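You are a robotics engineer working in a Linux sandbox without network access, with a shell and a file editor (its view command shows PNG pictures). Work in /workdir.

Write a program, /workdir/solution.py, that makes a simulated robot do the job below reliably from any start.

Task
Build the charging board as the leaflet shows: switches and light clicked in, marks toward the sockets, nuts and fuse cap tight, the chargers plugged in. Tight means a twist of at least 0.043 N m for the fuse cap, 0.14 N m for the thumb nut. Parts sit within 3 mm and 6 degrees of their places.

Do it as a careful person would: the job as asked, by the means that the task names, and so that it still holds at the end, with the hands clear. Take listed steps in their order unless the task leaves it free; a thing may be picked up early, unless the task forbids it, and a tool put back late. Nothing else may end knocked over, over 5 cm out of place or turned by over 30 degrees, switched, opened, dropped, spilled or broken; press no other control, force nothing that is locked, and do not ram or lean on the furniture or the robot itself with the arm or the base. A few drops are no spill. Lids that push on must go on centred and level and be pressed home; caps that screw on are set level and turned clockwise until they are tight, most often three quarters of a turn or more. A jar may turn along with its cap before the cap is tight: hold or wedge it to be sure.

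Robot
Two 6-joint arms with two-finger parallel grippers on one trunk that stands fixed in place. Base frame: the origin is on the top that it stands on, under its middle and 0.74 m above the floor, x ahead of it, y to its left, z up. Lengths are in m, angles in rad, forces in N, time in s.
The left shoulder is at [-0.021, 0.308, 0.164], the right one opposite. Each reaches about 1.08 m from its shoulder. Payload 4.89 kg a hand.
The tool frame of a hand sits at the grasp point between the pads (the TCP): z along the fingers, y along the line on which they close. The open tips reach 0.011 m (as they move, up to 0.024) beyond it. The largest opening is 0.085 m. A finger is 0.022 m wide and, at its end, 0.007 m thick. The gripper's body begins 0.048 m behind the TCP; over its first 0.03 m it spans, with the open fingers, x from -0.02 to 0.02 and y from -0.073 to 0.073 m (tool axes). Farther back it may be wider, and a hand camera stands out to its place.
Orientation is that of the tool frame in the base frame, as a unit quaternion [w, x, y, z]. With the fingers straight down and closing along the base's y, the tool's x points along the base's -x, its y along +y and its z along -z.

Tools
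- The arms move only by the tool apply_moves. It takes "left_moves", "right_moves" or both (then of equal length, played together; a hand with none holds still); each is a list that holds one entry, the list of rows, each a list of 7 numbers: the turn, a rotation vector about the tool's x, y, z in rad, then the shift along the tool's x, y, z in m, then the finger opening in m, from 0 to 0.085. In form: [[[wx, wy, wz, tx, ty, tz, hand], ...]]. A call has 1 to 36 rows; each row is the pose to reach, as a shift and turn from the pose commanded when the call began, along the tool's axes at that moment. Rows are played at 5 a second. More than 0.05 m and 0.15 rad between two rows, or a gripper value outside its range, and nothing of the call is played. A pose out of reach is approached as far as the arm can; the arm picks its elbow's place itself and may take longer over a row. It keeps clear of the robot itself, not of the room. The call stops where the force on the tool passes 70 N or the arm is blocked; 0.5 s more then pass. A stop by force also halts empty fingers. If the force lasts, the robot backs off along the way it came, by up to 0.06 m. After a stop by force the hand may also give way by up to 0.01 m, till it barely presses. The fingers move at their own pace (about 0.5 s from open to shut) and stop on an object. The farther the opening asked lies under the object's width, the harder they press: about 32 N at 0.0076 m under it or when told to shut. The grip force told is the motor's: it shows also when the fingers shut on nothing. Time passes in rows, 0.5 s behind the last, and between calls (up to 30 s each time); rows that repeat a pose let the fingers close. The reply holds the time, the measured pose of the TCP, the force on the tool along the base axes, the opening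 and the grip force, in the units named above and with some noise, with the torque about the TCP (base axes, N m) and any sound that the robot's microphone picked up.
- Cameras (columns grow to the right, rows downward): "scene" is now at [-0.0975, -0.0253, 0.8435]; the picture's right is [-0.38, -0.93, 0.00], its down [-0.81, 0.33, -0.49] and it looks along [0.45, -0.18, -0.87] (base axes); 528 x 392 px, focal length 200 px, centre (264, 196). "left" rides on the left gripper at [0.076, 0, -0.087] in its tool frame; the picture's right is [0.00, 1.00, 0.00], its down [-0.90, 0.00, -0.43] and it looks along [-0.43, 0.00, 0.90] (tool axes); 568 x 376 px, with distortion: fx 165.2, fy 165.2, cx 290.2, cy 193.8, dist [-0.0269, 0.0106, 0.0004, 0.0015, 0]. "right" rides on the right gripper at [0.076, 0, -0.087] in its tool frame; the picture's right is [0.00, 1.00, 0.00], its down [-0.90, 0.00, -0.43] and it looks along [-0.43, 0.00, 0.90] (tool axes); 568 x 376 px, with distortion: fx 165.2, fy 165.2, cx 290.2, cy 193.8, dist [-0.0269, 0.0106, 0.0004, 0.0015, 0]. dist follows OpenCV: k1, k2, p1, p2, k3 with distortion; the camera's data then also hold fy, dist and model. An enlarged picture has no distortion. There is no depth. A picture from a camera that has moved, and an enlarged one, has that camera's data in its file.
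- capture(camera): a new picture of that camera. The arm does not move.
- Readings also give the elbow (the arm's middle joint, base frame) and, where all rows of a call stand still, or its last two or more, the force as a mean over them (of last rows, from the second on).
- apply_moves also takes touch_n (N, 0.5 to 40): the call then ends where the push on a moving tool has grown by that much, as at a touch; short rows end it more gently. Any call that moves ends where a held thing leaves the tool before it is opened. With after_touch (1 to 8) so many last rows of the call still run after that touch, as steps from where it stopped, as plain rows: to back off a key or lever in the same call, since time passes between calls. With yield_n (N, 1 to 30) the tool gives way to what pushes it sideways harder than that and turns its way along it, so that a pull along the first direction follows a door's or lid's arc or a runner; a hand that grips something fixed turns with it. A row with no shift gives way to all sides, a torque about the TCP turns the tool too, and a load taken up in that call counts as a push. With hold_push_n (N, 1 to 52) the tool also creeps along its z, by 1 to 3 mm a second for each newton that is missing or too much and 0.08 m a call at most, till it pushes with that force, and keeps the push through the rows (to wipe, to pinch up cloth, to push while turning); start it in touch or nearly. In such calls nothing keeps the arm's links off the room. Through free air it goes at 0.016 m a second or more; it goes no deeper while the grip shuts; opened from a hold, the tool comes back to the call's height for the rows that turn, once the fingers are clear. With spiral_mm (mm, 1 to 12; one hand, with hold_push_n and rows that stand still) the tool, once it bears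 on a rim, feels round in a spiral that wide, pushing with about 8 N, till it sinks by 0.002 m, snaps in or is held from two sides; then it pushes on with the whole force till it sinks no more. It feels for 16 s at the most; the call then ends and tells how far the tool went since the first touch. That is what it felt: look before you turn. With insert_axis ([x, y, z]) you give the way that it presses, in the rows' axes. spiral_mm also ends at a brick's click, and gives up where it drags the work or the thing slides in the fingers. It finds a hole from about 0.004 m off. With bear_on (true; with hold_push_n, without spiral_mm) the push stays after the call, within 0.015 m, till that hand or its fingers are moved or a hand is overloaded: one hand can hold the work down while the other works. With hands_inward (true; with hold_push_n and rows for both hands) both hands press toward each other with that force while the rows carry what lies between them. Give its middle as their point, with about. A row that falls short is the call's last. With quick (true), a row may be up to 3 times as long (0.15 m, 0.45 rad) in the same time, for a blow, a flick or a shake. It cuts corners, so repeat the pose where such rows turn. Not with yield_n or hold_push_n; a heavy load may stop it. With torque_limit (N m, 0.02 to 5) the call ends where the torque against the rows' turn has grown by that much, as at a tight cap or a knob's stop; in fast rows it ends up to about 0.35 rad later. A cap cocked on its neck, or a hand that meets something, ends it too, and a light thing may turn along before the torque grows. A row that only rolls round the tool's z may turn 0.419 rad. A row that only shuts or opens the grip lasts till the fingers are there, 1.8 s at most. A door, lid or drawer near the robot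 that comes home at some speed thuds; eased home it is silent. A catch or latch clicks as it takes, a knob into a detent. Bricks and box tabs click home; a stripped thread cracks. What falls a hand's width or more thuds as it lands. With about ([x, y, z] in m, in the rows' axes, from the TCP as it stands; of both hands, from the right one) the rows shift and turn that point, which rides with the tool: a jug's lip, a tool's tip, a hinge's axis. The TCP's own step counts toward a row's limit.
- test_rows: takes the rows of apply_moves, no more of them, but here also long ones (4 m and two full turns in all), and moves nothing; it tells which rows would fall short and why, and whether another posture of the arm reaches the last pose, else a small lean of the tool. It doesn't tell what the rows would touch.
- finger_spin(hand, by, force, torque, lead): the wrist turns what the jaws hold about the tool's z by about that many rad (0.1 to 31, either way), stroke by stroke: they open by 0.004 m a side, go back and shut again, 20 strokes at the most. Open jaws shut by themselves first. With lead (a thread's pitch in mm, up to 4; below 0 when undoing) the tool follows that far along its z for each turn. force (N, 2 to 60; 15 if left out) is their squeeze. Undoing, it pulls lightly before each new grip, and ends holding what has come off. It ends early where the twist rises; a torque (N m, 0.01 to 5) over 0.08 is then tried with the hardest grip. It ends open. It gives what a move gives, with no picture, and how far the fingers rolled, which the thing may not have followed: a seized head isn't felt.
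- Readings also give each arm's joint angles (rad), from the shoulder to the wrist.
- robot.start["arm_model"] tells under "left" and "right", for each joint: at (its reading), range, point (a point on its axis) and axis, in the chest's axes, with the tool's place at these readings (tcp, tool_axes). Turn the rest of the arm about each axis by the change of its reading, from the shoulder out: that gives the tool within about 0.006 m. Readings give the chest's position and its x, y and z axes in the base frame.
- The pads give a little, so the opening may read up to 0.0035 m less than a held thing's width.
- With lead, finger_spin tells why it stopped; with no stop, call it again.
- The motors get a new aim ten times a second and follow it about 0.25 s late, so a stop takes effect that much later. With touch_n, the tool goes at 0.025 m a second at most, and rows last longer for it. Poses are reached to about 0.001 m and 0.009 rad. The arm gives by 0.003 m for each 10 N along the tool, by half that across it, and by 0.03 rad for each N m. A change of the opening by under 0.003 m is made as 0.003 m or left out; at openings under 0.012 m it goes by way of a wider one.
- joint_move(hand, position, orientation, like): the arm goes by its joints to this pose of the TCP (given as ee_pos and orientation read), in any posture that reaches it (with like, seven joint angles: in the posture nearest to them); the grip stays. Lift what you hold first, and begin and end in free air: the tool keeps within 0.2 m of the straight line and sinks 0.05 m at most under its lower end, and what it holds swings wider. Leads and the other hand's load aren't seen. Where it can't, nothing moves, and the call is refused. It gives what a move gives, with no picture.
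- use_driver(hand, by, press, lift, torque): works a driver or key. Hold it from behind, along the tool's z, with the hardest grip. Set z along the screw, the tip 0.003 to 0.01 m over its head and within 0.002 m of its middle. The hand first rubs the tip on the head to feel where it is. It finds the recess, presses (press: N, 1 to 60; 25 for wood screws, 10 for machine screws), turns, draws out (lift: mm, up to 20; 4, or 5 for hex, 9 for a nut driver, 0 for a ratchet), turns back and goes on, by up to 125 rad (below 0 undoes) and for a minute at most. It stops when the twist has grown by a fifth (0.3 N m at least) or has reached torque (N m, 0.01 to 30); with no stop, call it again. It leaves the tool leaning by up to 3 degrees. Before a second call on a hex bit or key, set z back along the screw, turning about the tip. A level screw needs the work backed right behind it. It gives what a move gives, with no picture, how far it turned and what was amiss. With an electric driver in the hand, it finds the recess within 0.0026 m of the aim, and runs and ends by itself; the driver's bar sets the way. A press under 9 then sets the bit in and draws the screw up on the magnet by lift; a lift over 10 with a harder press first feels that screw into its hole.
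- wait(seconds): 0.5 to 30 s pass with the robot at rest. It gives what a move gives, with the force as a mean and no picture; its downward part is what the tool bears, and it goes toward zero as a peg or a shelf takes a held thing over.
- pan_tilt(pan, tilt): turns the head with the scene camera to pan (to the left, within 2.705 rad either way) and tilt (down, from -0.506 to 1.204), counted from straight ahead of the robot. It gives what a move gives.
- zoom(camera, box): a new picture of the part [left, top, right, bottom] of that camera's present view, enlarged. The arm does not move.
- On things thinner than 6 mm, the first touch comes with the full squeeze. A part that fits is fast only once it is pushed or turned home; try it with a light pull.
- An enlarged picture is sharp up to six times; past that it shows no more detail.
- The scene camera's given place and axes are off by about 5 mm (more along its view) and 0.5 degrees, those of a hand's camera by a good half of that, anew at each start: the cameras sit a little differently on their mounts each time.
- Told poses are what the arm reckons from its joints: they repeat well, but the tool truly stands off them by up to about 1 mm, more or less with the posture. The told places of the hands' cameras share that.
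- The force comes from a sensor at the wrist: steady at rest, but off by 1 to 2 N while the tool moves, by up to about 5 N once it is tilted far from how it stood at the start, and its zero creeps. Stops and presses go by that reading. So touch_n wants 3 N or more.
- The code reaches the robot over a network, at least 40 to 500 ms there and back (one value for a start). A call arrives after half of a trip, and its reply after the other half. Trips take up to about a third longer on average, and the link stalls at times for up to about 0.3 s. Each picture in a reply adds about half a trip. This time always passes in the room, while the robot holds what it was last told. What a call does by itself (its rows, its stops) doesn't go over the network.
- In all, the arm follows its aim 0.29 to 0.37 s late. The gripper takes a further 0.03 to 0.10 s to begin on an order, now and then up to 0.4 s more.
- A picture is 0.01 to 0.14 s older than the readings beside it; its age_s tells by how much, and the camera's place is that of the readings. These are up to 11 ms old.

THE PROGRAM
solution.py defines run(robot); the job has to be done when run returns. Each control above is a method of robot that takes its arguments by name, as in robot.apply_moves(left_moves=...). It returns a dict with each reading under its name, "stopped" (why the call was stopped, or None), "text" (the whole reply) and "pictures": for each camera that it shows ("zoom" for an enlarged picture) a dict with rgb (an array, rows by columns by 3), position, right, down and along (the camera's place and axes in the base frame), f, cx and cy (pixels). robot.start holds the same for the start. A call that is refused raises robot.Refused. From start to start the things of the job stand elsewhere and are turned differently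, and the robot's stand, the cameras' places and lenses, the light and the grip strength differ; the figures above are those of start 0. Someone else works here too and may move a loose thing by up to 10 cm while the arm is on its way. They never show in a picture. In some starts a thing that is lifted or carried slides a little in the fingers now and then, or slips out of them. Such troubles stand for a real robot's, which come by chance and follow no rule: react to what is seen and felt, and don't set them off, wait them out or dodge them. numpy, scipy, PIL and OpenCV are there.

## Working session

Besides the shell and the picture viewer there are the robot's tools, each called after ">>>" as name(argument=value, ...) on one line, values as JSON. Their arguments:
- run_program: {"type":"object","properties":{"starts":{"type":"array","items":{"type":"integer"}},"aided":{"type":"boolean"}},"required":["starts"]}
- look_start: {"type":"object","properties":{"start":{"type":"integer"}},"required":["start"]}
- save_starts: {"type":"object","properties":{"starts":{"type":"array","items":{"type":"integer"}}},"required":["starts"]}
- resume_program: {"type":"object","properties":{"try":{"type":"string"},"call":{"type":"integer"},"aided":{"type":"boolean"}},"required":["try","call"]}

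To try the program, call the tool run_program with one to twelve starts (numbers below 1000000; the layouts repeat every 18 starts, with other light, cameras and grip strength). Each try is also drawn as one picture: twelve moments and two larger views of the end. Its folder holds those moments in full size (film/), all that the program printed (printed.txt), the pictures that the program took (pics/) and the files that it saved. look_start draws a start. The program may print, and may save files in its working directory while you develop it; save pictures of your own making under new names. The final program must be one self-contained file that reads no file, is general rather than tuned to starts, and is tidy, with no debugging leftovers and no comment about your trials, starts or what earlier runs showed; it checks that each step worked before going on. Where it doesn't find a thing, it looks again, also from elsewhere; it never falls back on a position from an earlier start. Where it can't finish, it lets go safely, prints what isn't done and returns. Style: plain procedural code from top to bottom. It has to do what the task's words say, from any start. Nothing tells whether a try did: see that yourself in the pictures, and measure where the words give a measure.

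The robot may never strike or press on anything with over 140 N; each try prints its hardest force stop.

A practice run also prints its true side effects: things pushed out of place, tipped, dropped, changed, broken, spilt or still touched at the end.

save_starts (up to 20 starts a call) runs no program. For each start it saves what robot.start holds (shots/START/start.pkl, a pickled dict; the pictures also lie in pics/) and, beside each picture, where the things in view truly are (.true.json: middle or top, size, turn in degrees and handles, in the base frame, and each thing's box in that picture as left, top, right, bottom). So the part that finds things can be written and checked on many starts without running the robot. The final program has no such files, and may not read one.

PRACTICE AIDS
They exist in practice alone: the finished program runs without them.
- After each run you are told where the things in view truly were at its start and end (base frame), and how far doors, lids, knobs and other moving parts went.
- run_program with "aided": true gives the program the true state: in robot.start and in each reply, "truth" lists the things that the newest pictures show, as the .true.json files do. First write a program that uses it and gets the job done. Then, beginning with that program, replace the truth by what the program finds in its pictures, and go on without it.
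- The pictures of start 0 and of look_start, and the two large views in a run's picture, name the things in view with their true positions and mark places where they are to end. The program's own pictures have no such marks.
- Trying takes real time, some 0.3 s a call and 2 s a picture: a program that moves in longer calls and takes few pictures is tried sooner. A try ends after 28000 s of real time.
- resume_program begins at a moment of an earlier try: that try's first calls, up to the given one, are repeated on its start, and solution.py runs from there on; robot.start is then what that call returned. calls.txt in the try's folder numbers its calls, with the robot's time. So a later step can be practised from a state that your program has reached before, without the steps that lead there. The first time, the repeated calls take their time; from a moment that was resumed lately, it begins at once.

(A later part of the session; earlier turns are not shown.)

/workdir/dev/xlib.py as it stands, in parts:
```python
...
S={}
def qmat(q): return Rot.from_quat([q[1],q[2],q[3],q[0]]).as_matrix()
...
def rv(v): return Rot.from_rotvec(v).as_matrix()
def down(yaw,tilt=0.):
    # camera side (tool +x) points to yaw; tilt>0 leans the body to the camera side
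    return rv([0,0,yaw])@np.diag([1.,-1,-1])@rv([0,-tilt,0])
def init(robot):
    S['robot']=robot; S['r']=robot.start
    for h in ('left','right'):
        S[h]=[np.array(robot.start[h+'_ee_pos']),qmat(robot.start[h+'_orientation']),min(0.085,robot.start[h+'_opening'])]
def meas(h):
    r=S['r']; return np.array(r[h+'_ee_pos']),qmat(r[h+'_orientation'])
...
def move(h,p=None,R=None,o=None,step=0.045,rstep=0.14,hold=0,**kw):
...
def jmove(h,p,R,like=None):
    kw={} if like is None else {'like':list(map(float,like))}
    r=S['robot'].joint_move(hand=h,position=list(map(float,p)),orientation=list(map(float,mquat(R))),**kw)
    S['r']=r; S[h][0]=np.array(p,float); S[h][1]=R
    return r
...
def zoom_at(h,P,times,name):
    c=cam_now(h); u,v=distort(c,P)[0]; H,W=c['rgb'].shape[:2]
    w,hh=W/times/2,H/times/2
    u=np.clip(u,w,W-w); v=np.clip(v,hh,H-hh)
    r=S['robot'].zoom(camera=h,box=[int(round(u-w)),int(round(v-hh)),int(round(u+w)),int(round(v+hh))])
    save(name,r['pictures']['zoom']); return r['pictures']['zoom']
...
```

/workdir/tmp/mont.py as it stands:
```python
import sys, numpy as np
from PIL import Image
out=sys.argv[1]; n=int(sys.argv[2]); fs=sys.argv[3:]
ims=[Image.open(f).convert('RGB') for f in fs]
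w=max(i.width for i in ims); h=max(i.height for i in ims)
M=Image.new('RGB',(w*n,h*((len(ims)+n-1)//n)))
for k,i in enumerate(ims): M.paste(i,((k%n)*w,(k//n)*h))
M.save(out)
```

View /workdir/tmp/a.png

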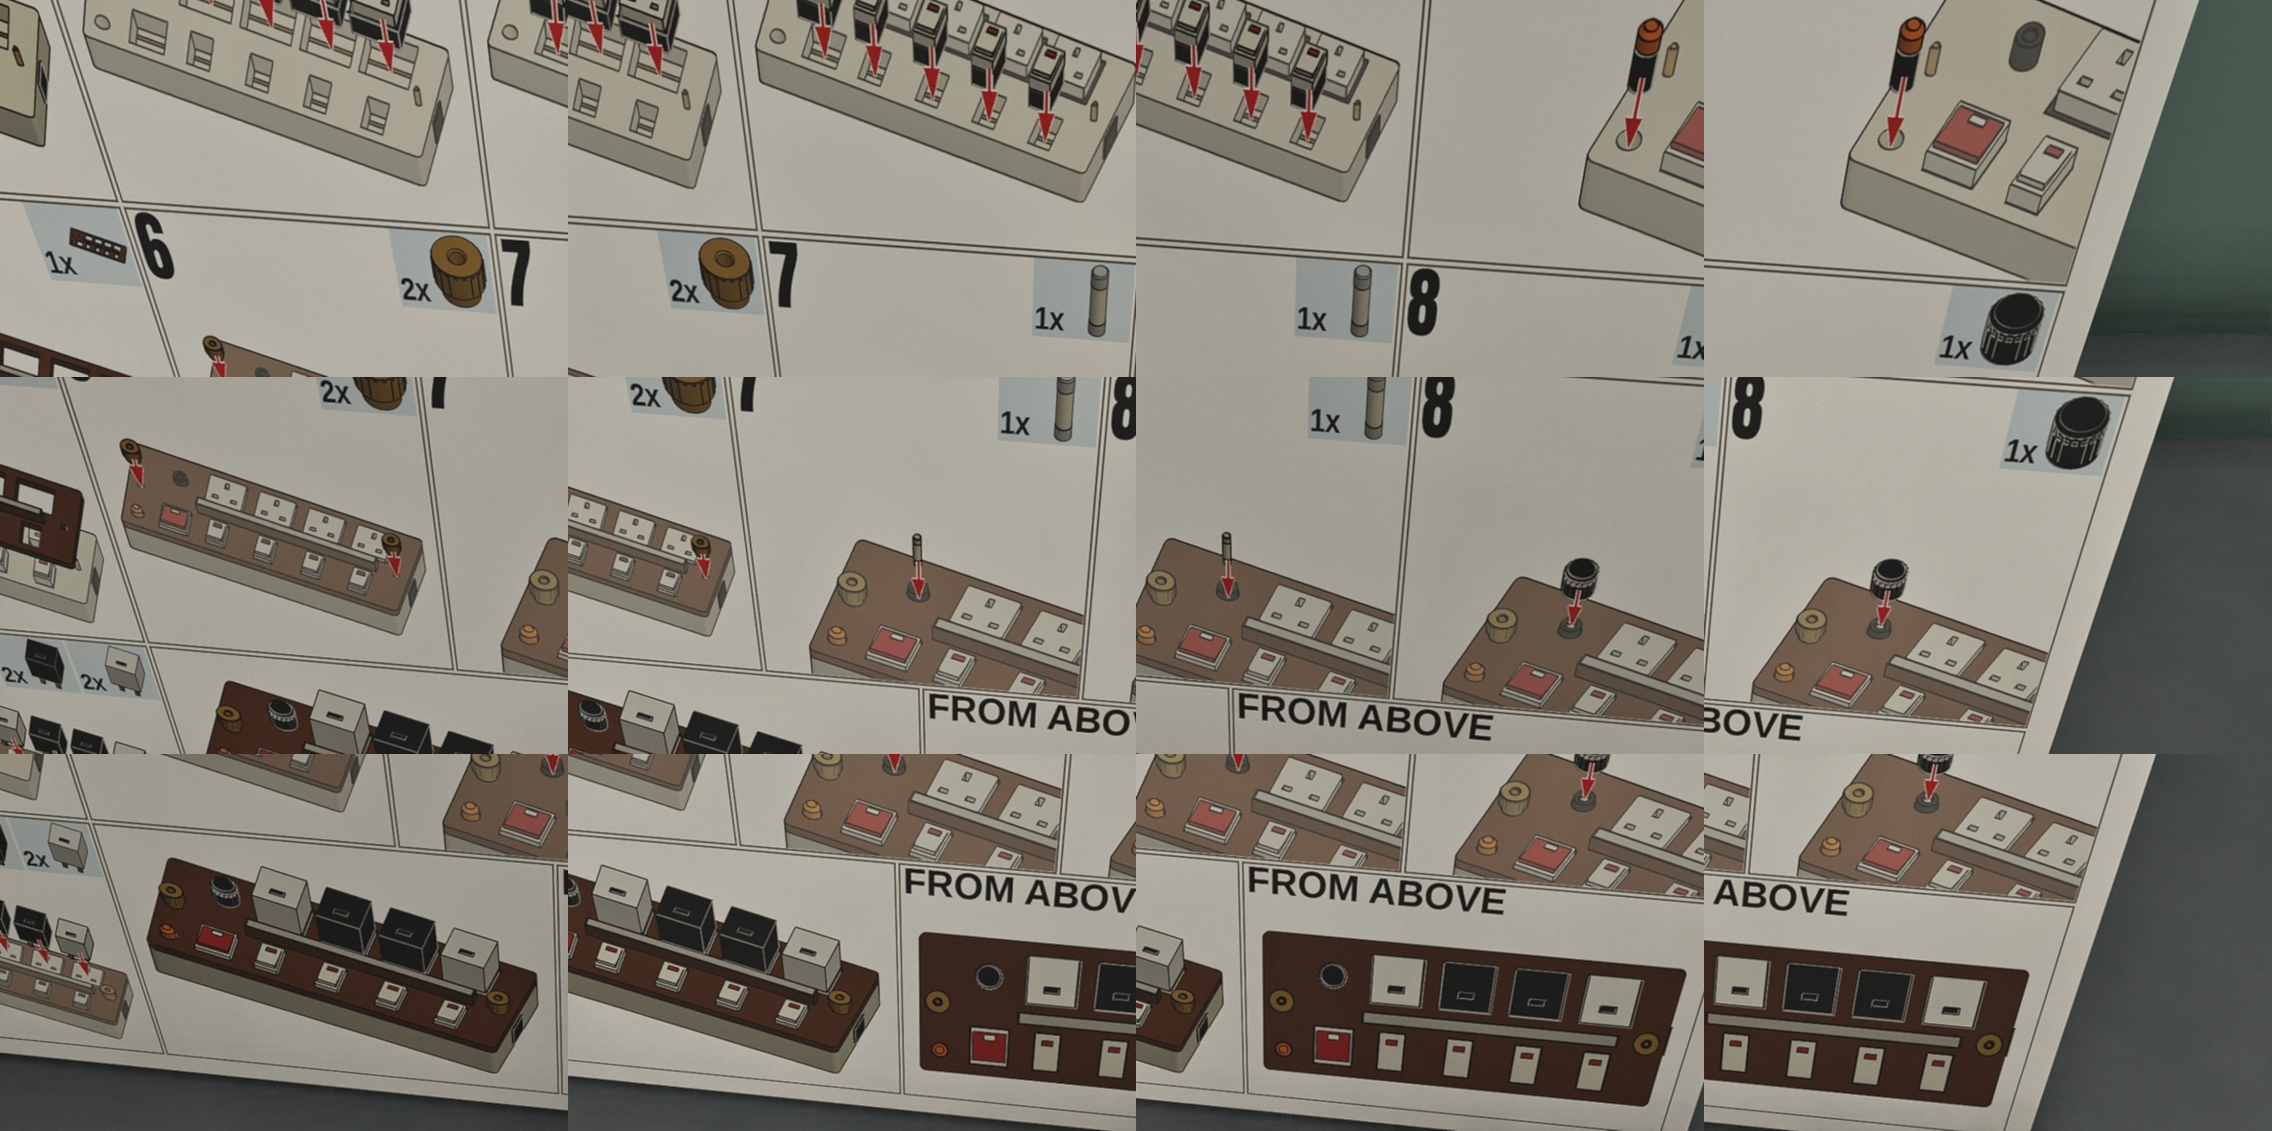

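```bash
cd /workdir; cat >> dev/xlib.py <<'E'
MIR=np.diag([1.,-1,1])
LO=np.array([-2.96706,-1.65806,0.03491,-1.15192,-2.96706,-3.05433]); HI=np.array([2.96706,1.95477,2.86234,4.76475,2.96706,3.05433])
B0=np.array([0.06,-0.42,0.164])
def fk(h,q):
    R1=rv([0,0,q[0]]); r,t,z=R1.T
    a=q[1]+q[2]; b=a-q[3]
    E=B0+0.007*t+0.425*(np.sin(q[1])*r+np.cos(q[1])*z)
    W1=E+0.392*(np.sin(a)*r+np.cos(a)*z)
    C=W1+0.127*t+0.1*(np.cos(b)*r-np.sin(b)*z)
    R=R1@rv([0,b,0])@rv([np.pi/2-q[4],0,0])@np.diag([-1.,1,-1])@rv([0,0,q[5]])
    p=C+0.2421*R[:,2]
    return (p,R) if h=='right' else (MIR@p,MIR@R@MIR)
def ik(h,p,R,flip=1):
    if h=='left': p,R=MIR@p,MIR@R@MIR
    C=p-0.2421*R[:,2]-B0; n=np.hypot(C[0],C[1])
    if n<0.136: return None
    q1=np.arctan2(C[1],C[0])-np.arcsin(0.134/n)
    q1=(q1+np.pi)%(2*np.pi)-np.pi
    R1=rv([0,0,q1]); r,t,z=R1.T; zt=R[:,2]
    q6=flip*np.arccos(np.clip(zt@t,-1,1)); d=(zt-np.cos(q6)*t)/np.sin(q6)
    b=np.arctan2(-d@r,-d@z)
    x,y=C@r-0.1*np.cos(b),C[2]+0.1*np.sin(b)
    c=(x*x+y*y-0.425**2-0.392**2)/(2*0.425*0.392)
    if abs(c)>1: return None
    q4=np.arccos(c); q2=np.arctan2(x,y)-np.arctan2(0.392*np.sin(q4),0.425+0.392*c)
    q5=(q2+q4-b+1.335)%(2*np.pi)-1.335
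    M=(R1@rv([0,b,0])@rv([np.pi/2-q6,0,0])@np.diag([-1.,1,-1])).T@R
    q=np.array([q1,q2,q4,q5,q6,np.arctan2(M[1,0],M[0,0])])
    return q if np.all(q>LO) and np.all(q<HI) else None
def qnow(h):
    q=S['r'][h+'_joint angles']; return np.array([q[0],q[1],*q[3:]])
def go(h,p,R,flip=1):
    q=ik(h,np.array(p,float),R,flip)
    if q is None: print('no ik',h,p); return False
    try: jmove(h,p,R,[q[0],q[1],0,*q[2:]])
    except S['robot'].Refused as e: print('refused',h,p,e); return False
    return True
def view(h,P,yaw,H,off=0.0,tilt=0.):
    # tool pose whose camera is H above P, and off behind it (on the camera side)
    R=down(yaw,tilt); c=np.array(P,float)+[off*np.cos(yaw),off*np.sin(yaw),H]
    return c-R@[0.076,0,-0.087],R
E
cat > tmp/t.py <<'E'
exec(open('dev/xlib.py').read())
for i in range(0,18,3):
    s=pickle.load(open(f'shots/{i}/start.pkl','rb'))
    for h in ('left','right'):
        m=s['arm_model'][h]; q=np.array(m['at'])[[0,1,3,4,5,6]]
        p,R=fk(h,q); print(h,p-s[h+'_ee_pos'],Rot.from_matrix(R.T@qmat(s[h+'_orientation'])).as_rotvec(), ik(h,p,R)-q)
        c=s['pictures'][h]; R=qmat(s[h+'_orientation']); print('    ',R.T@(c['position']-s[h+'_ee_pos']),R.T@c['right'],R.T@c['along'],c['f'],c['fy'],c['cx'],c['cy'],c['dist'])
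    print(s['pictures']['scene']['f'])
E
python3 tmp/t.py
cat > dev/e1.py <<'E'
def run(robot):
    init(robot)
    move('left',[0.35,0.35,0.4],down(np.pi))
    move('right',[0.069,-0.7673,0.38])
    h='right'
    Bc=np.array([0.372,-0.353,0.03]); a=np.radians(-43); ex=np.array([np.cos(a),np.sin(a),0]); ey=np.array([-np.sin(a),np.cos(a),0])
    go(h,[0.4,-0.4,0.3],down(np.pi))
    k=0
    for yaw in (-133,-43,137):
        p,R=view(h,Bc,np.radians(yaw),0.22,0.02)
        if go(h,p,R):
            robot.wait(seconds=0.5); S['r']=robot.wait(seconds=0.5)
            zoom_at(h,Bc,1.8,f'b{k:02d}'); k+=1
            for s in (-0.11,0,0.11):
                zoom_at(h,Bc+s*ex,3.5,f'b{k:02d}'); k+=1
    Cc=np.array([0.482,-0.225,0.01])
    p,R=view(h,Cc,np.radians(-135),0.22,0.03)
    if go(h,p,R):
        zoom_at(h,Cc,1.8,'c0')
        for j,s in enumerate((-0.11,0.11)):
            zoom_at(h,Cc+s*ex,3.5,f'c{j+1}')
    things={'fuse':[0.56,-0.487,0.017],'pilot':[0.606,-0.403,0.007],'nut':[0.635,-0.451,0.009],'ch1':[0.532,-0.71,0.021],'ch2':[0.355,-0.547,0.021],'trough':[0.64,-0.55,0.02]}
    for n,P in things.items():
        for j,(yaw,H,off) in enumerate(((180,0.19,0.0),(90,0.17,0.12),(-90,0.17,0.12))):
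            p,R=view(h,P,np.radians(yaw),H,off)
            if go(h,p,R):
                zoom_at(h,np.array(P),6 if n!='trough' else 2,f'{n}{j}')
    go(h,[0.5,-0.6,0.3],down(np.pi))
    h='left'
    things={'sock':[0.236,0.064,0.015],'sw':[0.187,-0.194,0.011],'main':[0.102,-0.009,0.017],'cap':[0.248,-0.405,0.01]}
    go(h,[0.25,0.1,0.3],down(np.pi))
    for n,P in things.items():
        for j,(yaw,H,off) in enumerate(((60,0.19,0.0),(60,0.17,0.12),(-30,0.17,0.12))):
            p,R=view(h,P,np.radians(yaw),H,off)
            if go(h,p,R):
                zoom_at(h,np.array(P),6,f'{n}{j}')
E
cat dev/xlib.py dev/e1.py > solution.py
```

```text
left [ 0.0001  0.0001 -0.0002] [-0.0002  0.0003  0.0003] [-0.  0. -0.  0.  0. -0.]
     [ 0.0762  0.0002 -0.0859] [0.001  1.     0.0013] [-0.4303 -0.0008  0.9027] 165.2 165.2 290.2 193.8 [-0.0269  0.0106  0.0004  0.0015  0.    ]
right [ 0.0001  0.     -0.0001] [-0.     -0.     -0.0003] [-0.  0. -0.  0.  0. -0.]
     [ 0.0768  0.0003 -0.0872] [0.0006 1.     0.0011] [-0.4302 -0.0008  0.9028] 165.2 165.2 290.2 193.8 [-0.0269  0.0106  0.0004  0.0015  0.    ]
200.1
left [ 0.0001  0.0001 -0.0001] [ 0.0005 -0.0001  0.0002] [ 0. -0.  0.  0.  0.  0.]
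     [ 0.0761 -0.0004 -0.0862] [ 0.0009  1.     -0.0017] [-0.4299  0.002   0.9029] 165.2 165.2 290.2 193.8 [-0.0269  0.0106  0.0004  0.0015  0.    ]
right [-0.      0.0001 -0.0001] [-0.     -0.0009 -0.0005] [ 0. -0. -0. -0.  0.  0.]
     [ 0.076   0.0006 -0.0873] [ 0.0005  1.     -0.0012] [-0.429   0.0014  0.9033] 165.2 165.2 290.2 193.8 [-0.0269  0.0106  0.0004  0.0015  0.    ]
209.5
left [-0.0001  0.      0.0001] [ 0.0001 -0.0001 -0.0004] [-0. -0.  0.  0.  0. -0.]
     [ 0.0766  0.0001 -0.0863] [-0.0001  1.      0.0015] [-0.431  -0.0014  0.9024] 165.2 165.2 290.2 193.8 [-0.0269  0.0106  0.0004  0.0015  0.    ]
right [-0.      0.0001  0.0001] [0.0006 0.0011 0.0007] [-0. -0.  0.  0.  0. -0.]
     [ 0.0764 -0.0003 -0.087 ] [0.0011 1.     0.001 ] [-0.4322 -0.0005  0.9018] 165.2 165.2 290.2 193.8 [-0.0269  0.0106  0.0004  0.0015  0.    ]
205.1
left [ 0.0001 -0.0001 -0.0001] [-0.0004  0.0004  0.0004] [-0.  0.  0.  0.  0. -0.]
     [ 0.0765  0.0004 -0.0858] [0.0009 1.     0.0021] [-0.4303 -0.0015  0.9027] 165.2 165.2 290.2 193.8 [-0.0269  0.0106  0.0004  0.0015  0.    ]
right [-0.0002  0.     -0.0001] [0.0004 0.0007 0.0003] [ 0.  0. -0. -0.  0.  0.]
     [ 0.0769 -0.0009 -0.0873] [0.0008 1.     0.0013] [-0.4306 -0.0008  0.9025] 165.2 165.2 290.2 193.8 [-0.0269  0.0106  0.0004  0.0015  0.    ]
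269.9
left [ 0.0002 -0.     -0.0002] [-0.0006 -0.     -0.0004] [-0.  0.  0.  0.  0.  0.]
     [ 0.0759  0.0003 -0.0857] [-0.0013  1.      0.0005] [-0.4308 -0.0011  0.9024] 165.2 165.2 290.2 193.8 [-0.0269  0.0106  0.0004  0.0015  0.    ]
right [ 0.     -0.0001  0.    ] [-0.0005 -0.0005 -0.    ] [0. 0. 0. 0. 0. 0.]
     [ 0.0767 -0.0006 -0.0874] [-0.0011  1.      0.0005] [-0.4301 -0.0009  0.9027] 165.2 165.2 290.2 193.8 [-0.0269  0.0106  0.0004  0.0015  0.    ]
221.9
left [-0.0002  0.0001  0.    ] [-0.     -0.0002 -0.0003] [ 0.  0.  0.  0.  0. -0.]
     [ 0.0769 -0.0005 -0.086 ] [-0.0009  1.     -0.0006] [-0.4304  0.0001  0.9027] 165.2 165.2 290.2 193.8 [-0.0269  0.0106  0.0004  0.0015  0.    ]
right [ 0.0001  0.0001 -0.0002] [0.001  0.0007 0.0008] [-0. -0.  0.  0.  0.  0.]
     [ 0.0757 -0.     -0.0871] [ 0.0004  1.     -0.002 ] [-0.4311  0.0019  0.9022] 165.2 165.2 290.2 193.8 [-0.0269  0.0106  0.0004  0.0015  0.    ]
204.4
```

>>> run_program(starts=[3], aided=true)

```text
start 3: the program ran to its end; ended at 119 s after 86 calls; force stops 0; side effects: none; picture: runs/006_start3/film.png
truly, at the start (base frame, m): charging board base middle [0.372, -0.353, 0.026], turned -43.0 degrees; socket module middle [0.157, -0.345, 0.015], turned -100.0 degrees; socket module middle [0.236, 0.064, 0.015], turned 53.0 degrees; socket module middle [0.095, -0.289, 0.015], turned -18.0 degrees; socket module middle [0.265, 0.149, 0.015], turned -59.0 degrees; board cover middle [0.482, -0.225, 0.011], turned -45.0 degrees; fuse middle [0.56, -0.487, 0.017], turned -52.0 degrees; small switch middle [0.187, -0.194, 0.011], turned -116.0 degrees; small switch middle [0.339, -0.032, 0.011], turned -8.0 degrees; small switch middle [0.309, -0.081, 0.011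], turned 73.0 degrees; small switch middle [0.083, -0.193, 0.011], turned -40.0 degrees; main switch middle [0.102, -0.009, 0.017], turned -169.0 degrees; pilot light middle [0.606, -0.403, 0.007], turned 32.0 degrees; thumb nut middle [0.635, -0.451, 0.009], turned -173.0 degrees; thumb nut middle [0.692, -0.38, 0.009], turned 159.0 degrees; fuse cap middle [0.248, -0.405, 0.01], turned 128.0 degrees
truly, at the end (base frame, m): charging board base middle [0.372, -0.353, 0.026], turned -43.0 degrees; socket module middle [0.095, -0.289, 0.015], turned -18.0 degrees; board cover middle [0.482, -0.225, 0.011], turned -45.0 degrees; fuse middle [0.56, -0.487, 0.017], turned -52.0 degrees; small switch middle [0.187, -0.194, 0.011], turned -116.0 degrees; small switch middle [0.339, -0.032, 0.011], turned -8.0 degrees; small switch middle [0.309, -0.081, 0.011], turned 73.0 degrees; small switch middle [0.083, -0.193, 0.011], turned -40.0 degrees; pilot light middle [0.606, -0.403, 0.007], turned 32.0 degrees; thumb nut middle [0.635, -0.451, 0.009], turned -173.0 degrees; thumb nut middle [0.692, -0.38, 0.009], turned 159.0 degrees; fuse cap middle [0.248, -0.405, 0.01], turned 128.0 degrees; phone charger middle [0.532, -0.71, 0.021], turned 60.0 degrees; phone charger middle [0.355, -0.547, 0.021], turned -38.0 degrees; phone charger middle [0.429, -0.602, 0.021], turned -116.0 degrees; phone charger middle [0.806, -0.393, 0.021], turned 139.0 degrees
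refused left [ 0.149  -0.2598  0.114 ] it found no way there; nothing moved
refused left [ 0.2251 -0.216   0.094 ] it found no way there; nothing moved
refused left [ 0.21   -0.4708  0.113 ] it found no way there; nothing moved
refused left [ 0.27   -0.3669  0.093 ] it found no way there; nothing moved
```

```bash
cd /workdir/runs/006_start3; ls *.png | tr '\n' ' '; python3 ../../tmp/mont.py ../../tmp/a.png 3 b00.png b01.png b02.png b03.png b05.png b07.png c0.png c1.png c2.png; python3 ../../tmp/mont.py ../../tmp/b.png 3 fuse?.png pilot?.png nut?.png;  python3 ../../tmp/mont.py ../../tmp/c.png 3 ch??.png trough?.png; python3 ../../tmp/mont.py ../../tmp/d.png 3 sock?.png main?.png sw?.png cap?.png
```

```text
b00.png b01.png b02.png b03.png b04.png b05.png b06.png b07.png b08.png b09.png b10.png b11.png c0.png c1.png c2.png cap2.png ch10.png ch11.png ch12.png ch20.png ch21.png ch22.png film.png fuse0.png fuse1.png fuse2.png main0.png main1.png main2.png nut0.png nut1.png nut2.png pilot0.png pilot1.png pilot2.png sock0.png sock1.png sock2.png sw1.png trough0.png trough1.png trough2.png 
```

View /workdir/tmp/a.png

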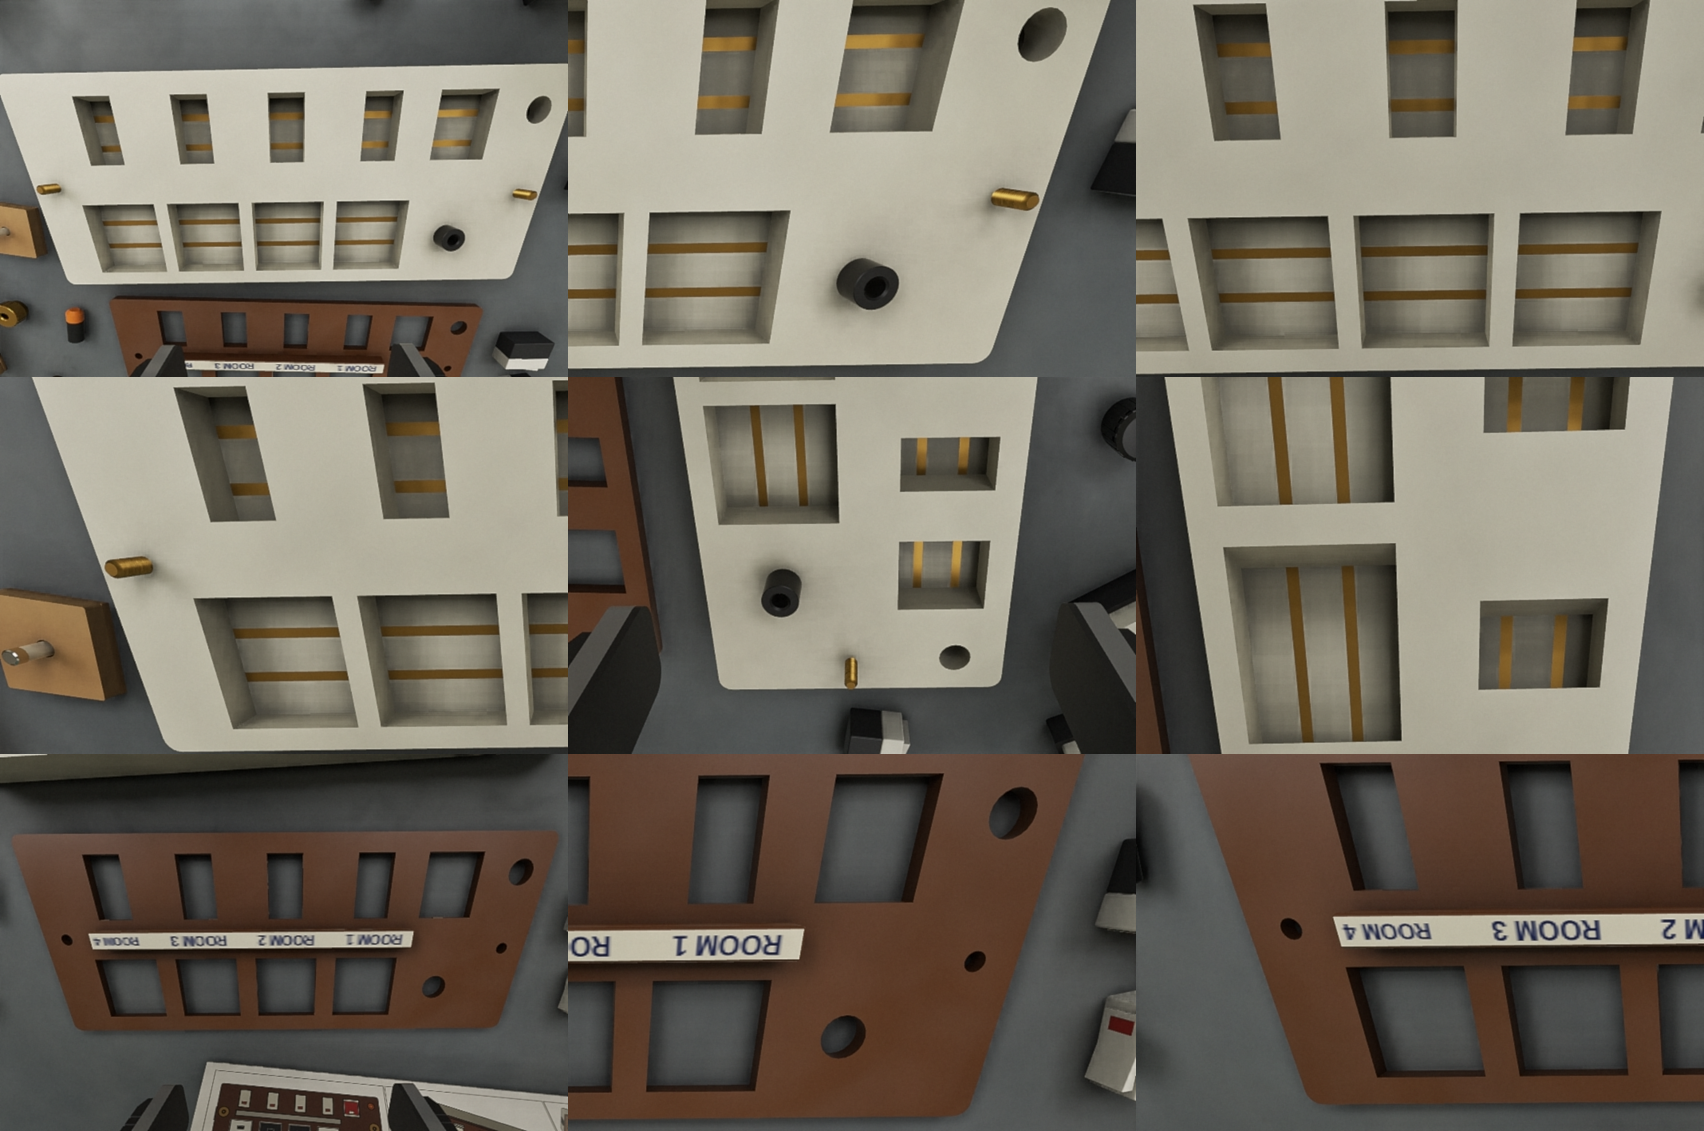

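View /workdir/tmp/b.png

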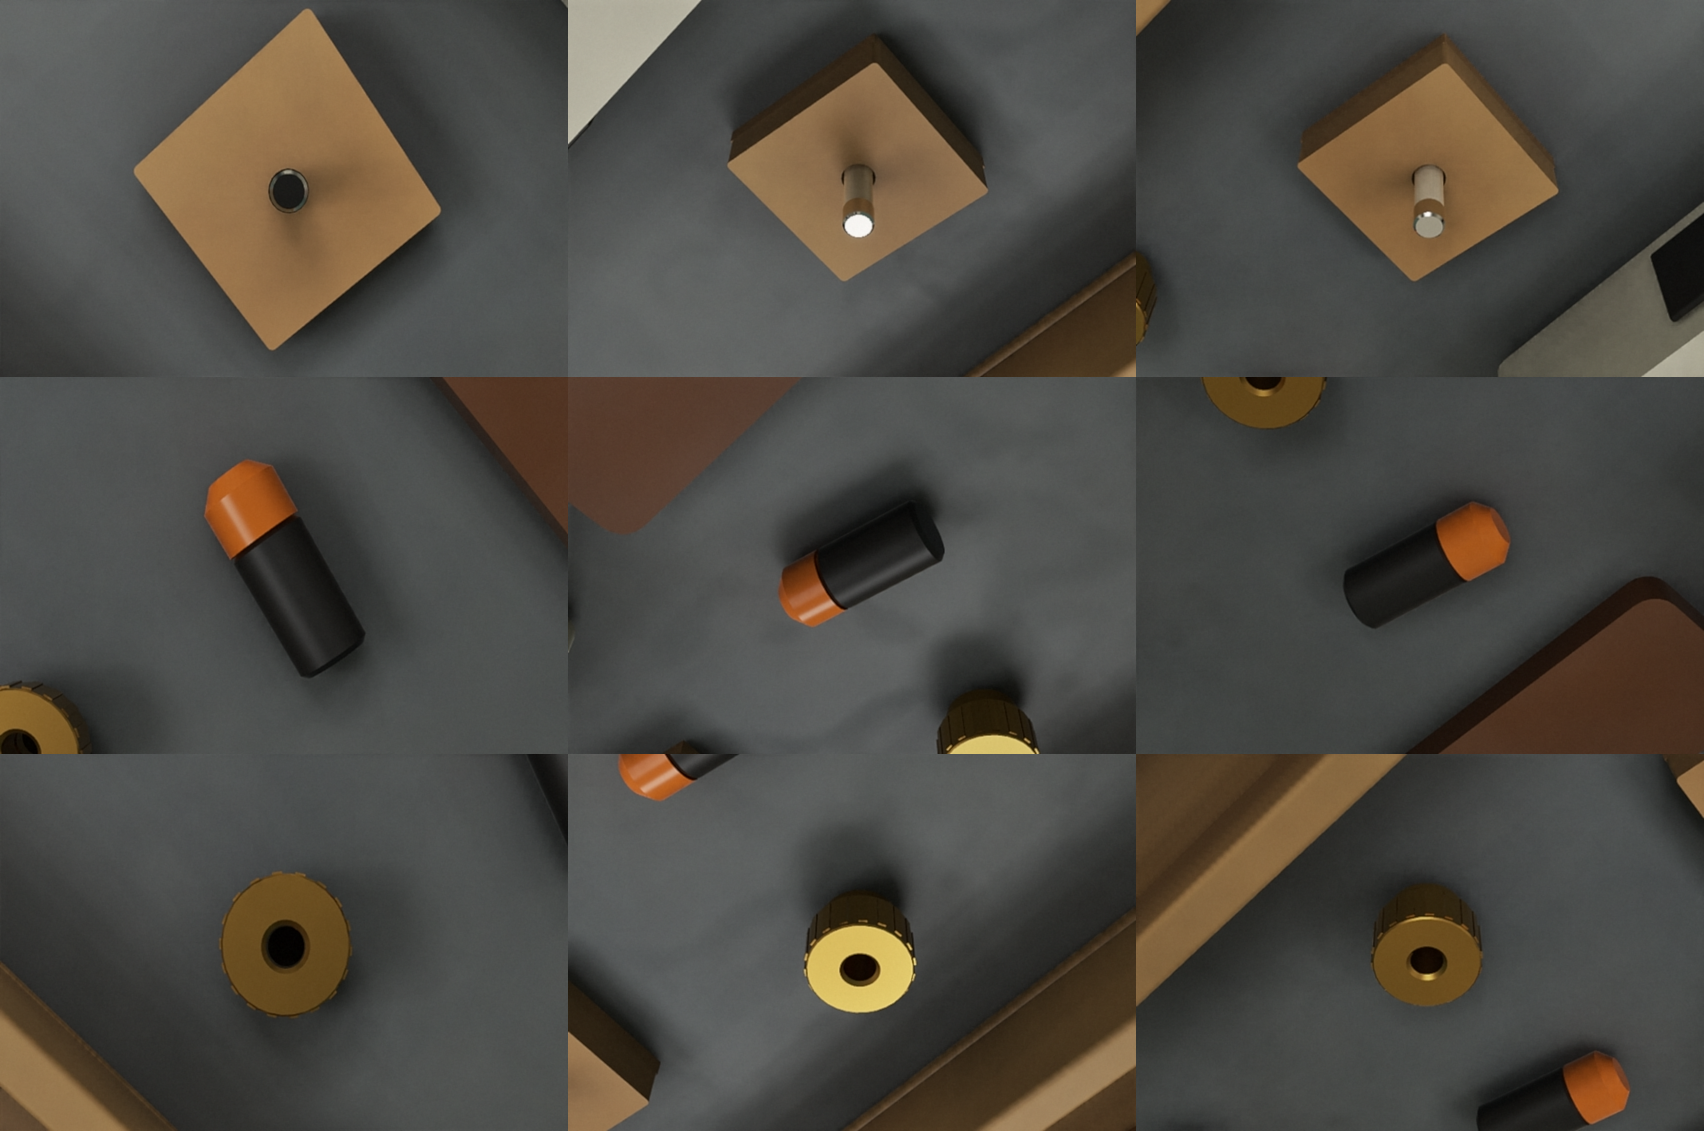

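View /workdir/tmp/c.png

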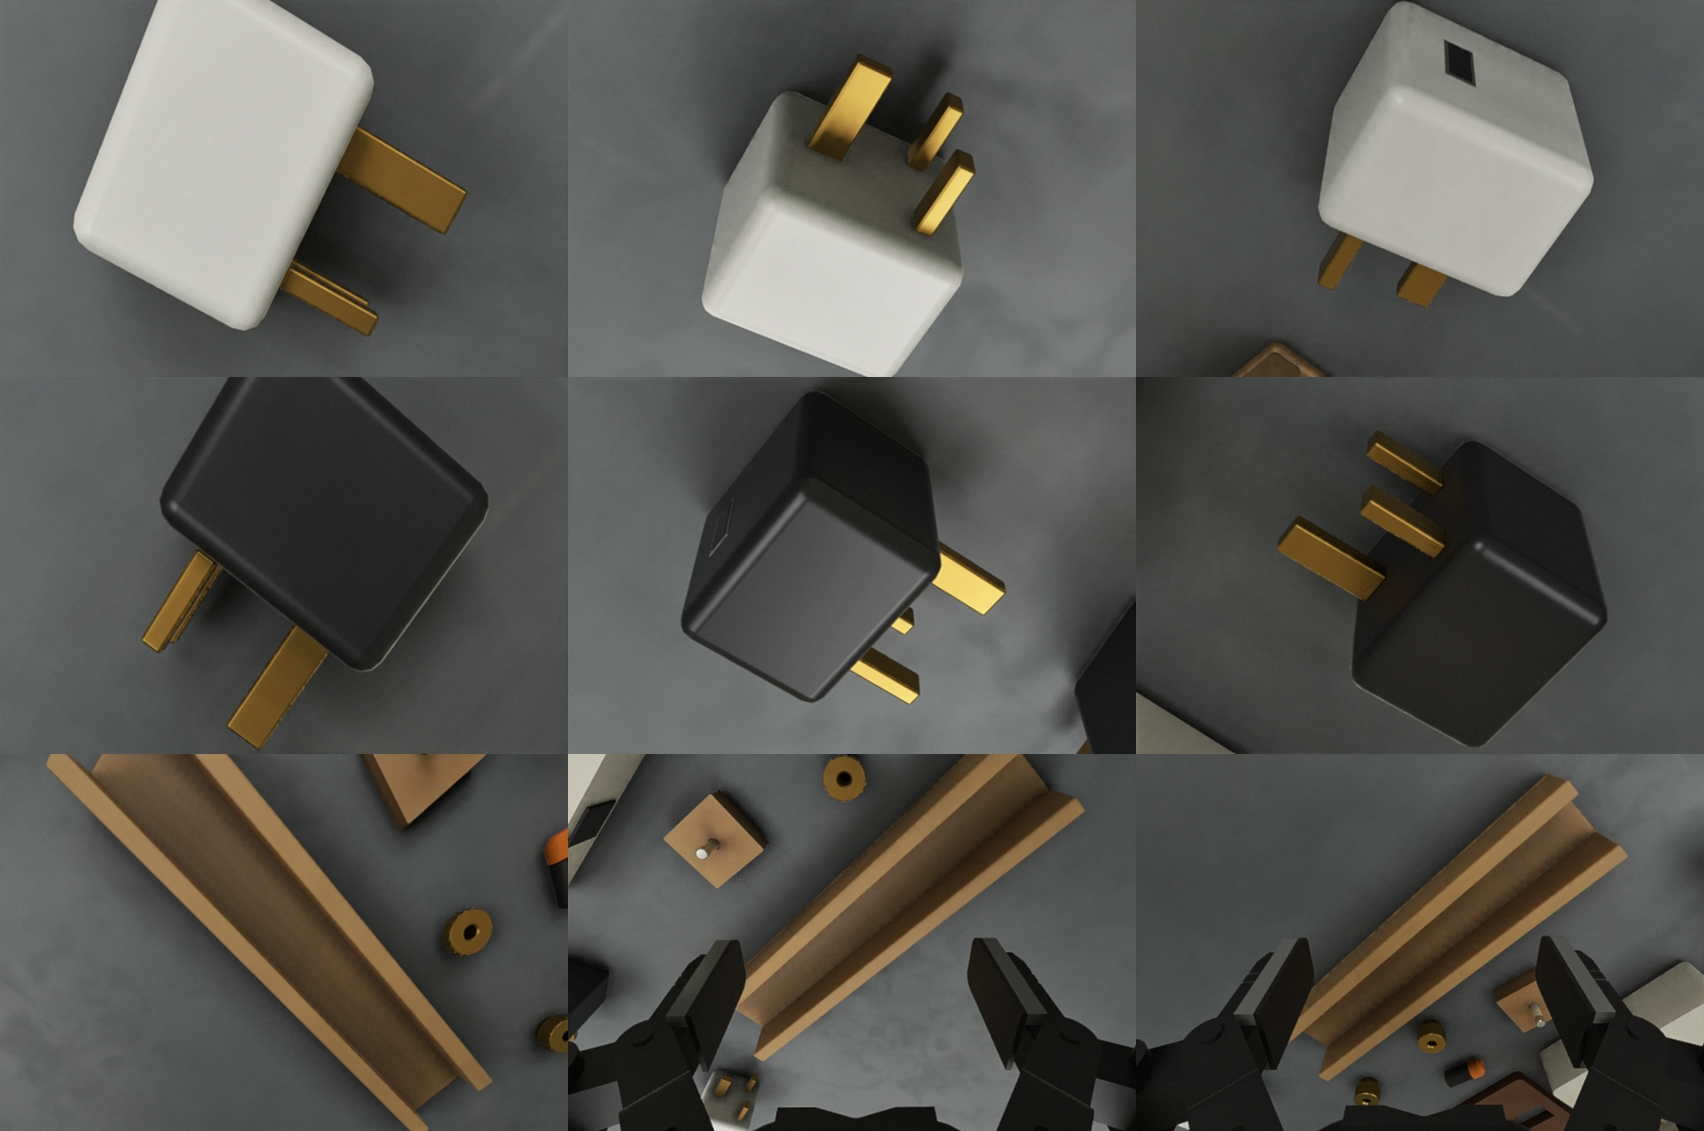

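View /workdir/tmp/d.png

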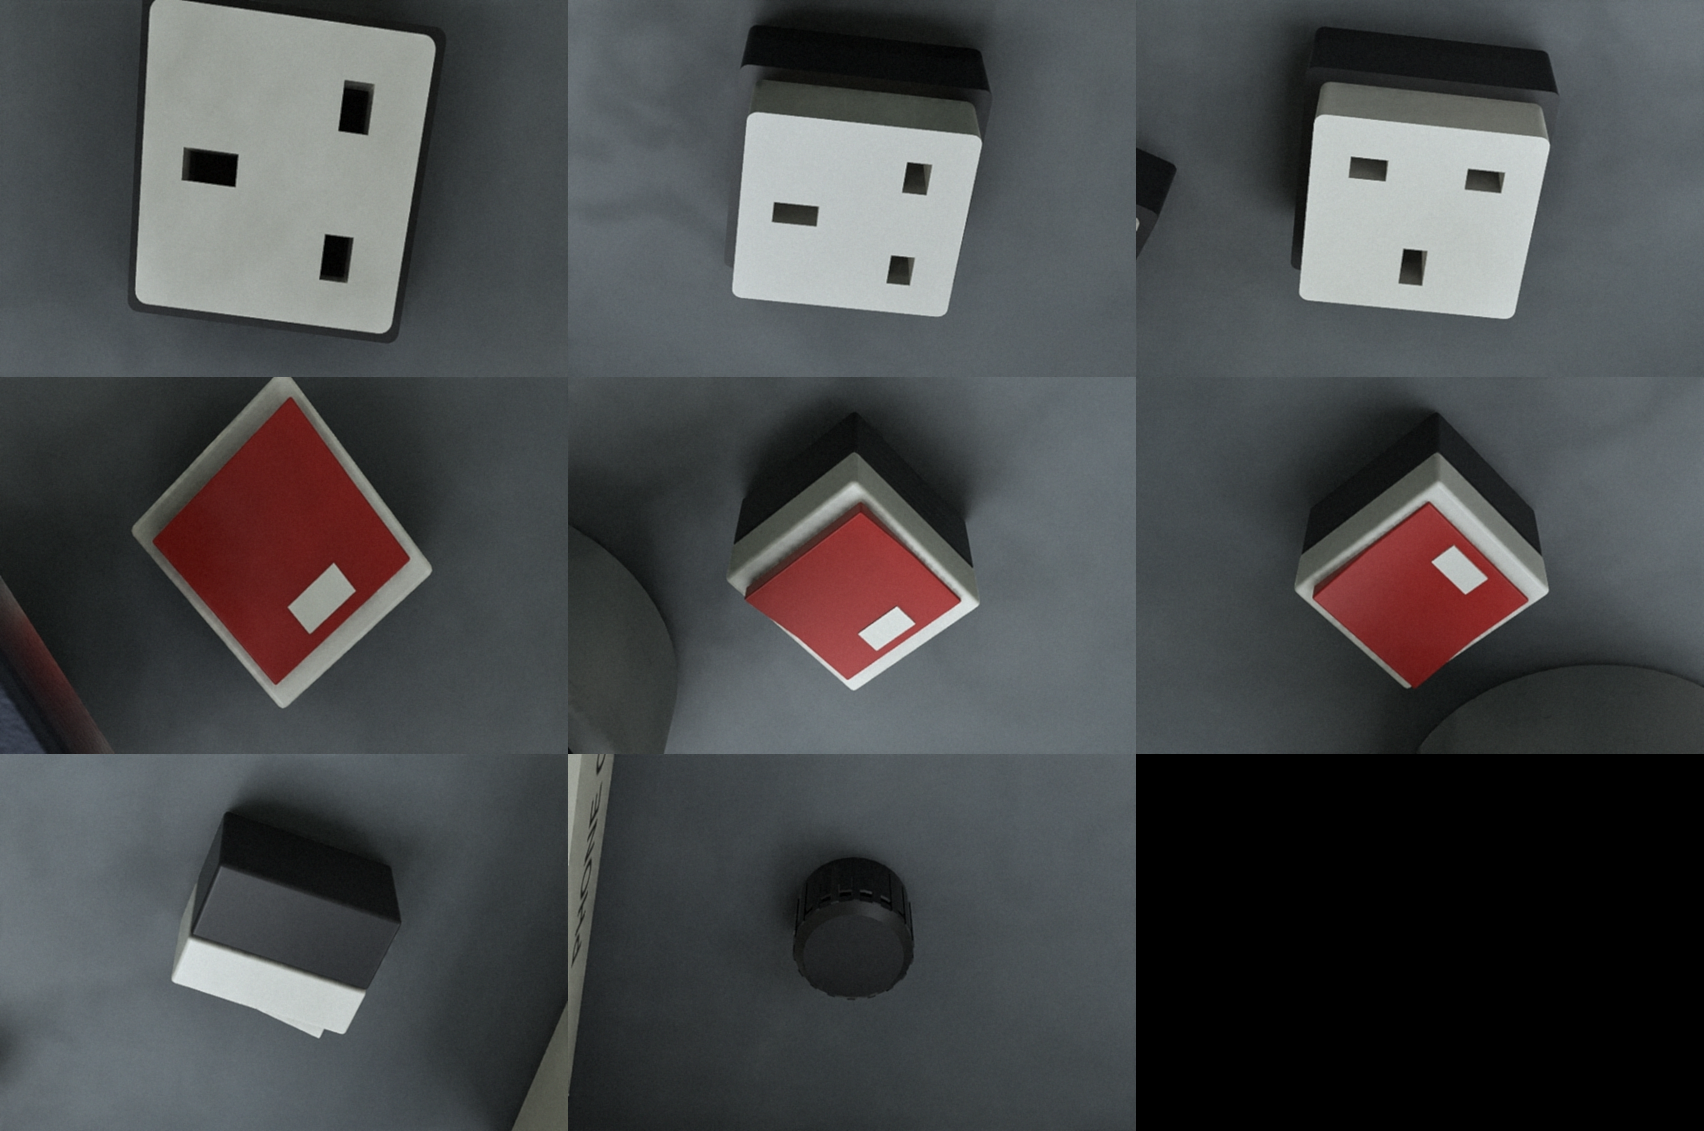

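```bash
cd /workdir; ls -l --time-style=full-iso runs/005_start3/film.png runs/006_start3/{solution.py,b00.png,cap2.png,film.png,printed.txt} solution.py runs/006_start3/pics | head -20; head -30 runs/006_start3/calls.txt | tr '\n' ';'
python3 - <<'E'
import pickle
for n in ['b00','b01','b04','sock0']:
    d=pickle.load(open(f'/workdir/runs/006_start3/{n}.pkl','rb'))
    print({k:v for k,v in d['pic'].items() if k!='rgb'}); print(d['r']['right_ee_pos'],d['r']['right_orientation'])
d=pickle.load(open(f'/workdir/runs/006_start3/ch20.pkl','rb'))
print([t for t in d['r']['truth'] if 'charger' in t['name']])
E
```

```text
-rw-r--r-- 1 agent agent 1104956 1970-01-01 00:00:00.000000000 +0000 runs/005_start3/film.png
-rw-r--r-- 1 agent agent  235920 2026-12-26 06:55:57.978979582 +0000 runs/006_start3/b00.png
-rw-r--r-- 1 agent agent  255510 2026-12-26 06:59:19.022986930 +0000 runs/006_start3/cap2.png
-rw-r--r-- 1 agent agent 1496668 1970-01-01 00:00:00.000000000 +0000 runs/006_start3/film.png
-rw-r--r-- 1 agent agent     304 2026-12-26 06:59:14.066155533 +0000 runs/006_start3/printed.txt
-rw-r--r-- 1 agent agent    6868 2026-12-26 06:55:41.930671907 +0000 runs/006_start3/solution.py
-rw-r--r-- 1 agent agent    6868 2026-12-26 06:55:05.036937706 +0000 solution.py

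runs/006_start3/pics:
total 10980
-rw-r--r-- 1 agent agent    273 1970-01-01 00:00:00.000000000 +0000 000_left.json
-rw-r--r-- 1 agent agent 345606 1970-01-01 00:00:00.000000000 +0000 000_left.png
-rw-r--r-- 1 agent agent    270 1970-01-01 00:00:00.000000000 +0000 000_right.json
-rw-r--r-- 1 agent agent 277433 1970-01-01 00:00:00.000000000 +0000 000_right.png
-rw-r--r-- 1 agent agent    199 1970-01-01 00:00:00.000000000 +0000 000_scene.json
-rw-r--r-- 1 agent agent 350739 1970-01-01 00:00:00.000000000 +0000 000_scene.png
-rw-r--r-- 1 agent agent    199 1970-01-01 00:00:00.000000000 +0000 008_zoom.json
-rw-r--r-- 1 agent agent 251744 1970-01-01 00:00:00.000000000 +0000 008_zoom.png
-rw-r--r-- 1 agent agent    199 1970-01-01 00:00:00.000000000 +0000 009_zoom.json
-rw-r--r-- 1 agent agent 234082 1970-01-01 00:00:00.000000000 +0000 009_zoom.png
1 2.7 s apply_moves;2 4.0 s apply_moves;3 6.7 s joint_move;4 8.3 s joint_move;5 9.4 s wait;6 10.5 s wait;7 10.6 s zoom;8 10.9 s zoom;9 11.2 s zoom;10 11.5 s zoom;11 14.3 s joint_move;12 15.5 s wait;13 16.6 s wait;14 16.7 s zoom;15 17.0 s zoom;16 17.2 s zoom;17 17.5 s zoom;18 21.9 s joint_move;19 23.0 s wait;20 24.1 s wait;21 24.2 s zoom;22 24.6 s zoom;23 24.8 s zoom;24 25.1 s zoom;25 27.3 s joint_move;26 27.4 s zoom;27 27.7 s zoom;28 28.0 s zoom;29 29.7 s joint_move;30 29.8 s zoom;{'position': array([ 0.3577, -0.3671,  0.2504]), 'right': array([-7.305e-01,  6.829e-01,  1.000e-04]), 'down': array([0.6168, 0.6597, 0.4295]), 'along': array([ 0.2932,  0.3138, -0.9031]), 'f': 292.3, 'cx': 286.5, 'cy': 296.8, 'age_s': 0.024}
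[0.4102, -0.312, 0.1632] [0.0, -0.398, 0.917, -0.001]
{'position': array([ 0.3577, -0.3671,  0.2503]), 'right': array([-7.305e-01,  6.829e-01,  1.000e-04]), 'down': array([0.6168, 0.6597, 0.4295]), 'along': array([ 0.2932,  0.3138, -0.9031]), 'f': 568.1, 'cx': -16.3, 'cy': 398.4, 'age_s': 0.027}
[0.4102, -0.312, 0.1632] [0.0, -0.398, 0.917, -0.001]
{'position': array([ 0.386 , -0.3663,  0.2502]), 'right': array([-0.6842, -0.7293, -0.0023]), 'down': array([-0.6598,  0.6176,  0.428 ]), 'along': array([-0.3107,  0.2943, -0.9038]), 'f': 292.3, 'cx': 286.5, 'cy': 296.8, 'age_s': 0.031}
[0.3307, -0.3145, 0.1626] [0.0, 0.93, -0.368, 0.002]
{'position': array([0.2369, 0.0636, 0.2045]), 'right': array([ 0.8658, -0.5004, -0.0031]), 'down': array([-0.4512, -0.7833,  0.4278]), 'along': array([-0.2165, -0.369 , -0.9039]), 'f': 975.8, 'cx': 283.2, 'cy': 652.5, 'age_s': 0.052}
[0.4996, -0.6, 0.2998] [0.001, -0.003, 1.0, 0.002]
[]
```

```bash
cd /workdir; cat > dev/meas.py <<'E'
import numpy as np, pickle, cv2, sys
from scipy.spatial.transform import Rotation as Rot
np.set_printoptions(precision=4, suppress=True, linewidth=160)
def rv(v): return Rot.from_rotvec(v).as_matrix()
def load(f): return pickle.load(open(f,'rb'))['pic']
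def proj(c,P):
    v=np.atleast_2d(P)-c['position']; z=v@c['along']
    return np.stack([c['f']*(v@c['right'])/z+c['cx'],c['f']*(v@c['down'])/z+c['cy']],-1)
def ortho(c,org,yaw,z,half,res=0.0002,grid=0.01):
    xs=np.arange(-half[0],half[0],res); ys=np.arange(half[1],-half[1],-res)
    X,Y=np.meshgrid(xs,ys); P=np.stack([X,Y,0*X],-1).reshape(-1,3)@rv([0,0,yaw]).T+[org[0],org[1],z]
    uv=proj(c,P).reshape(*X.shape,2).astype(np.float32)-0.5
    im=cv2.remap(c['rgb'],uv[...,0],uv[...,1],cv2.INTER_LINEAR)
    if grid:
        for k in range(-40,41):
            u=int(round((k*grid+half[0])/res)); v=int(round((half[1]-k*grid)/res))
            if 0<=u<im.shape[1]: im[::4,u]=(0,255,255); cv2.putText(im,str(k),(u+1,10),0,0.35,(0,255,255))
            if 0<=v<im.shape[0]: im[v,::4]=(0,255,255); cv2.putText(im,str(k),(0,v-1),0,0.35,(0,255,255))
    return im
def sv(f,im): cv2.imwrite(f,im[...,::-1])
E
cat > tmp/t.py <<'E'
exec(open('dev/meas.py').read())
D='runs/006_start3/'
a=ortho(load(D+'b00.pkl'),[0.372,-0.353],np.radians(-43),0.032,(0.19,0.08),0.00025)
b=ortho(load(D+'c0.pkl'),[0.482,-0.225],np.radians(-45),0.007,(0.19,0.08),0.00025)
sv('tmp/a.png',np.vstack([a,b]))
E
python3 tmp/t.py
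```

```text
(no output)
```

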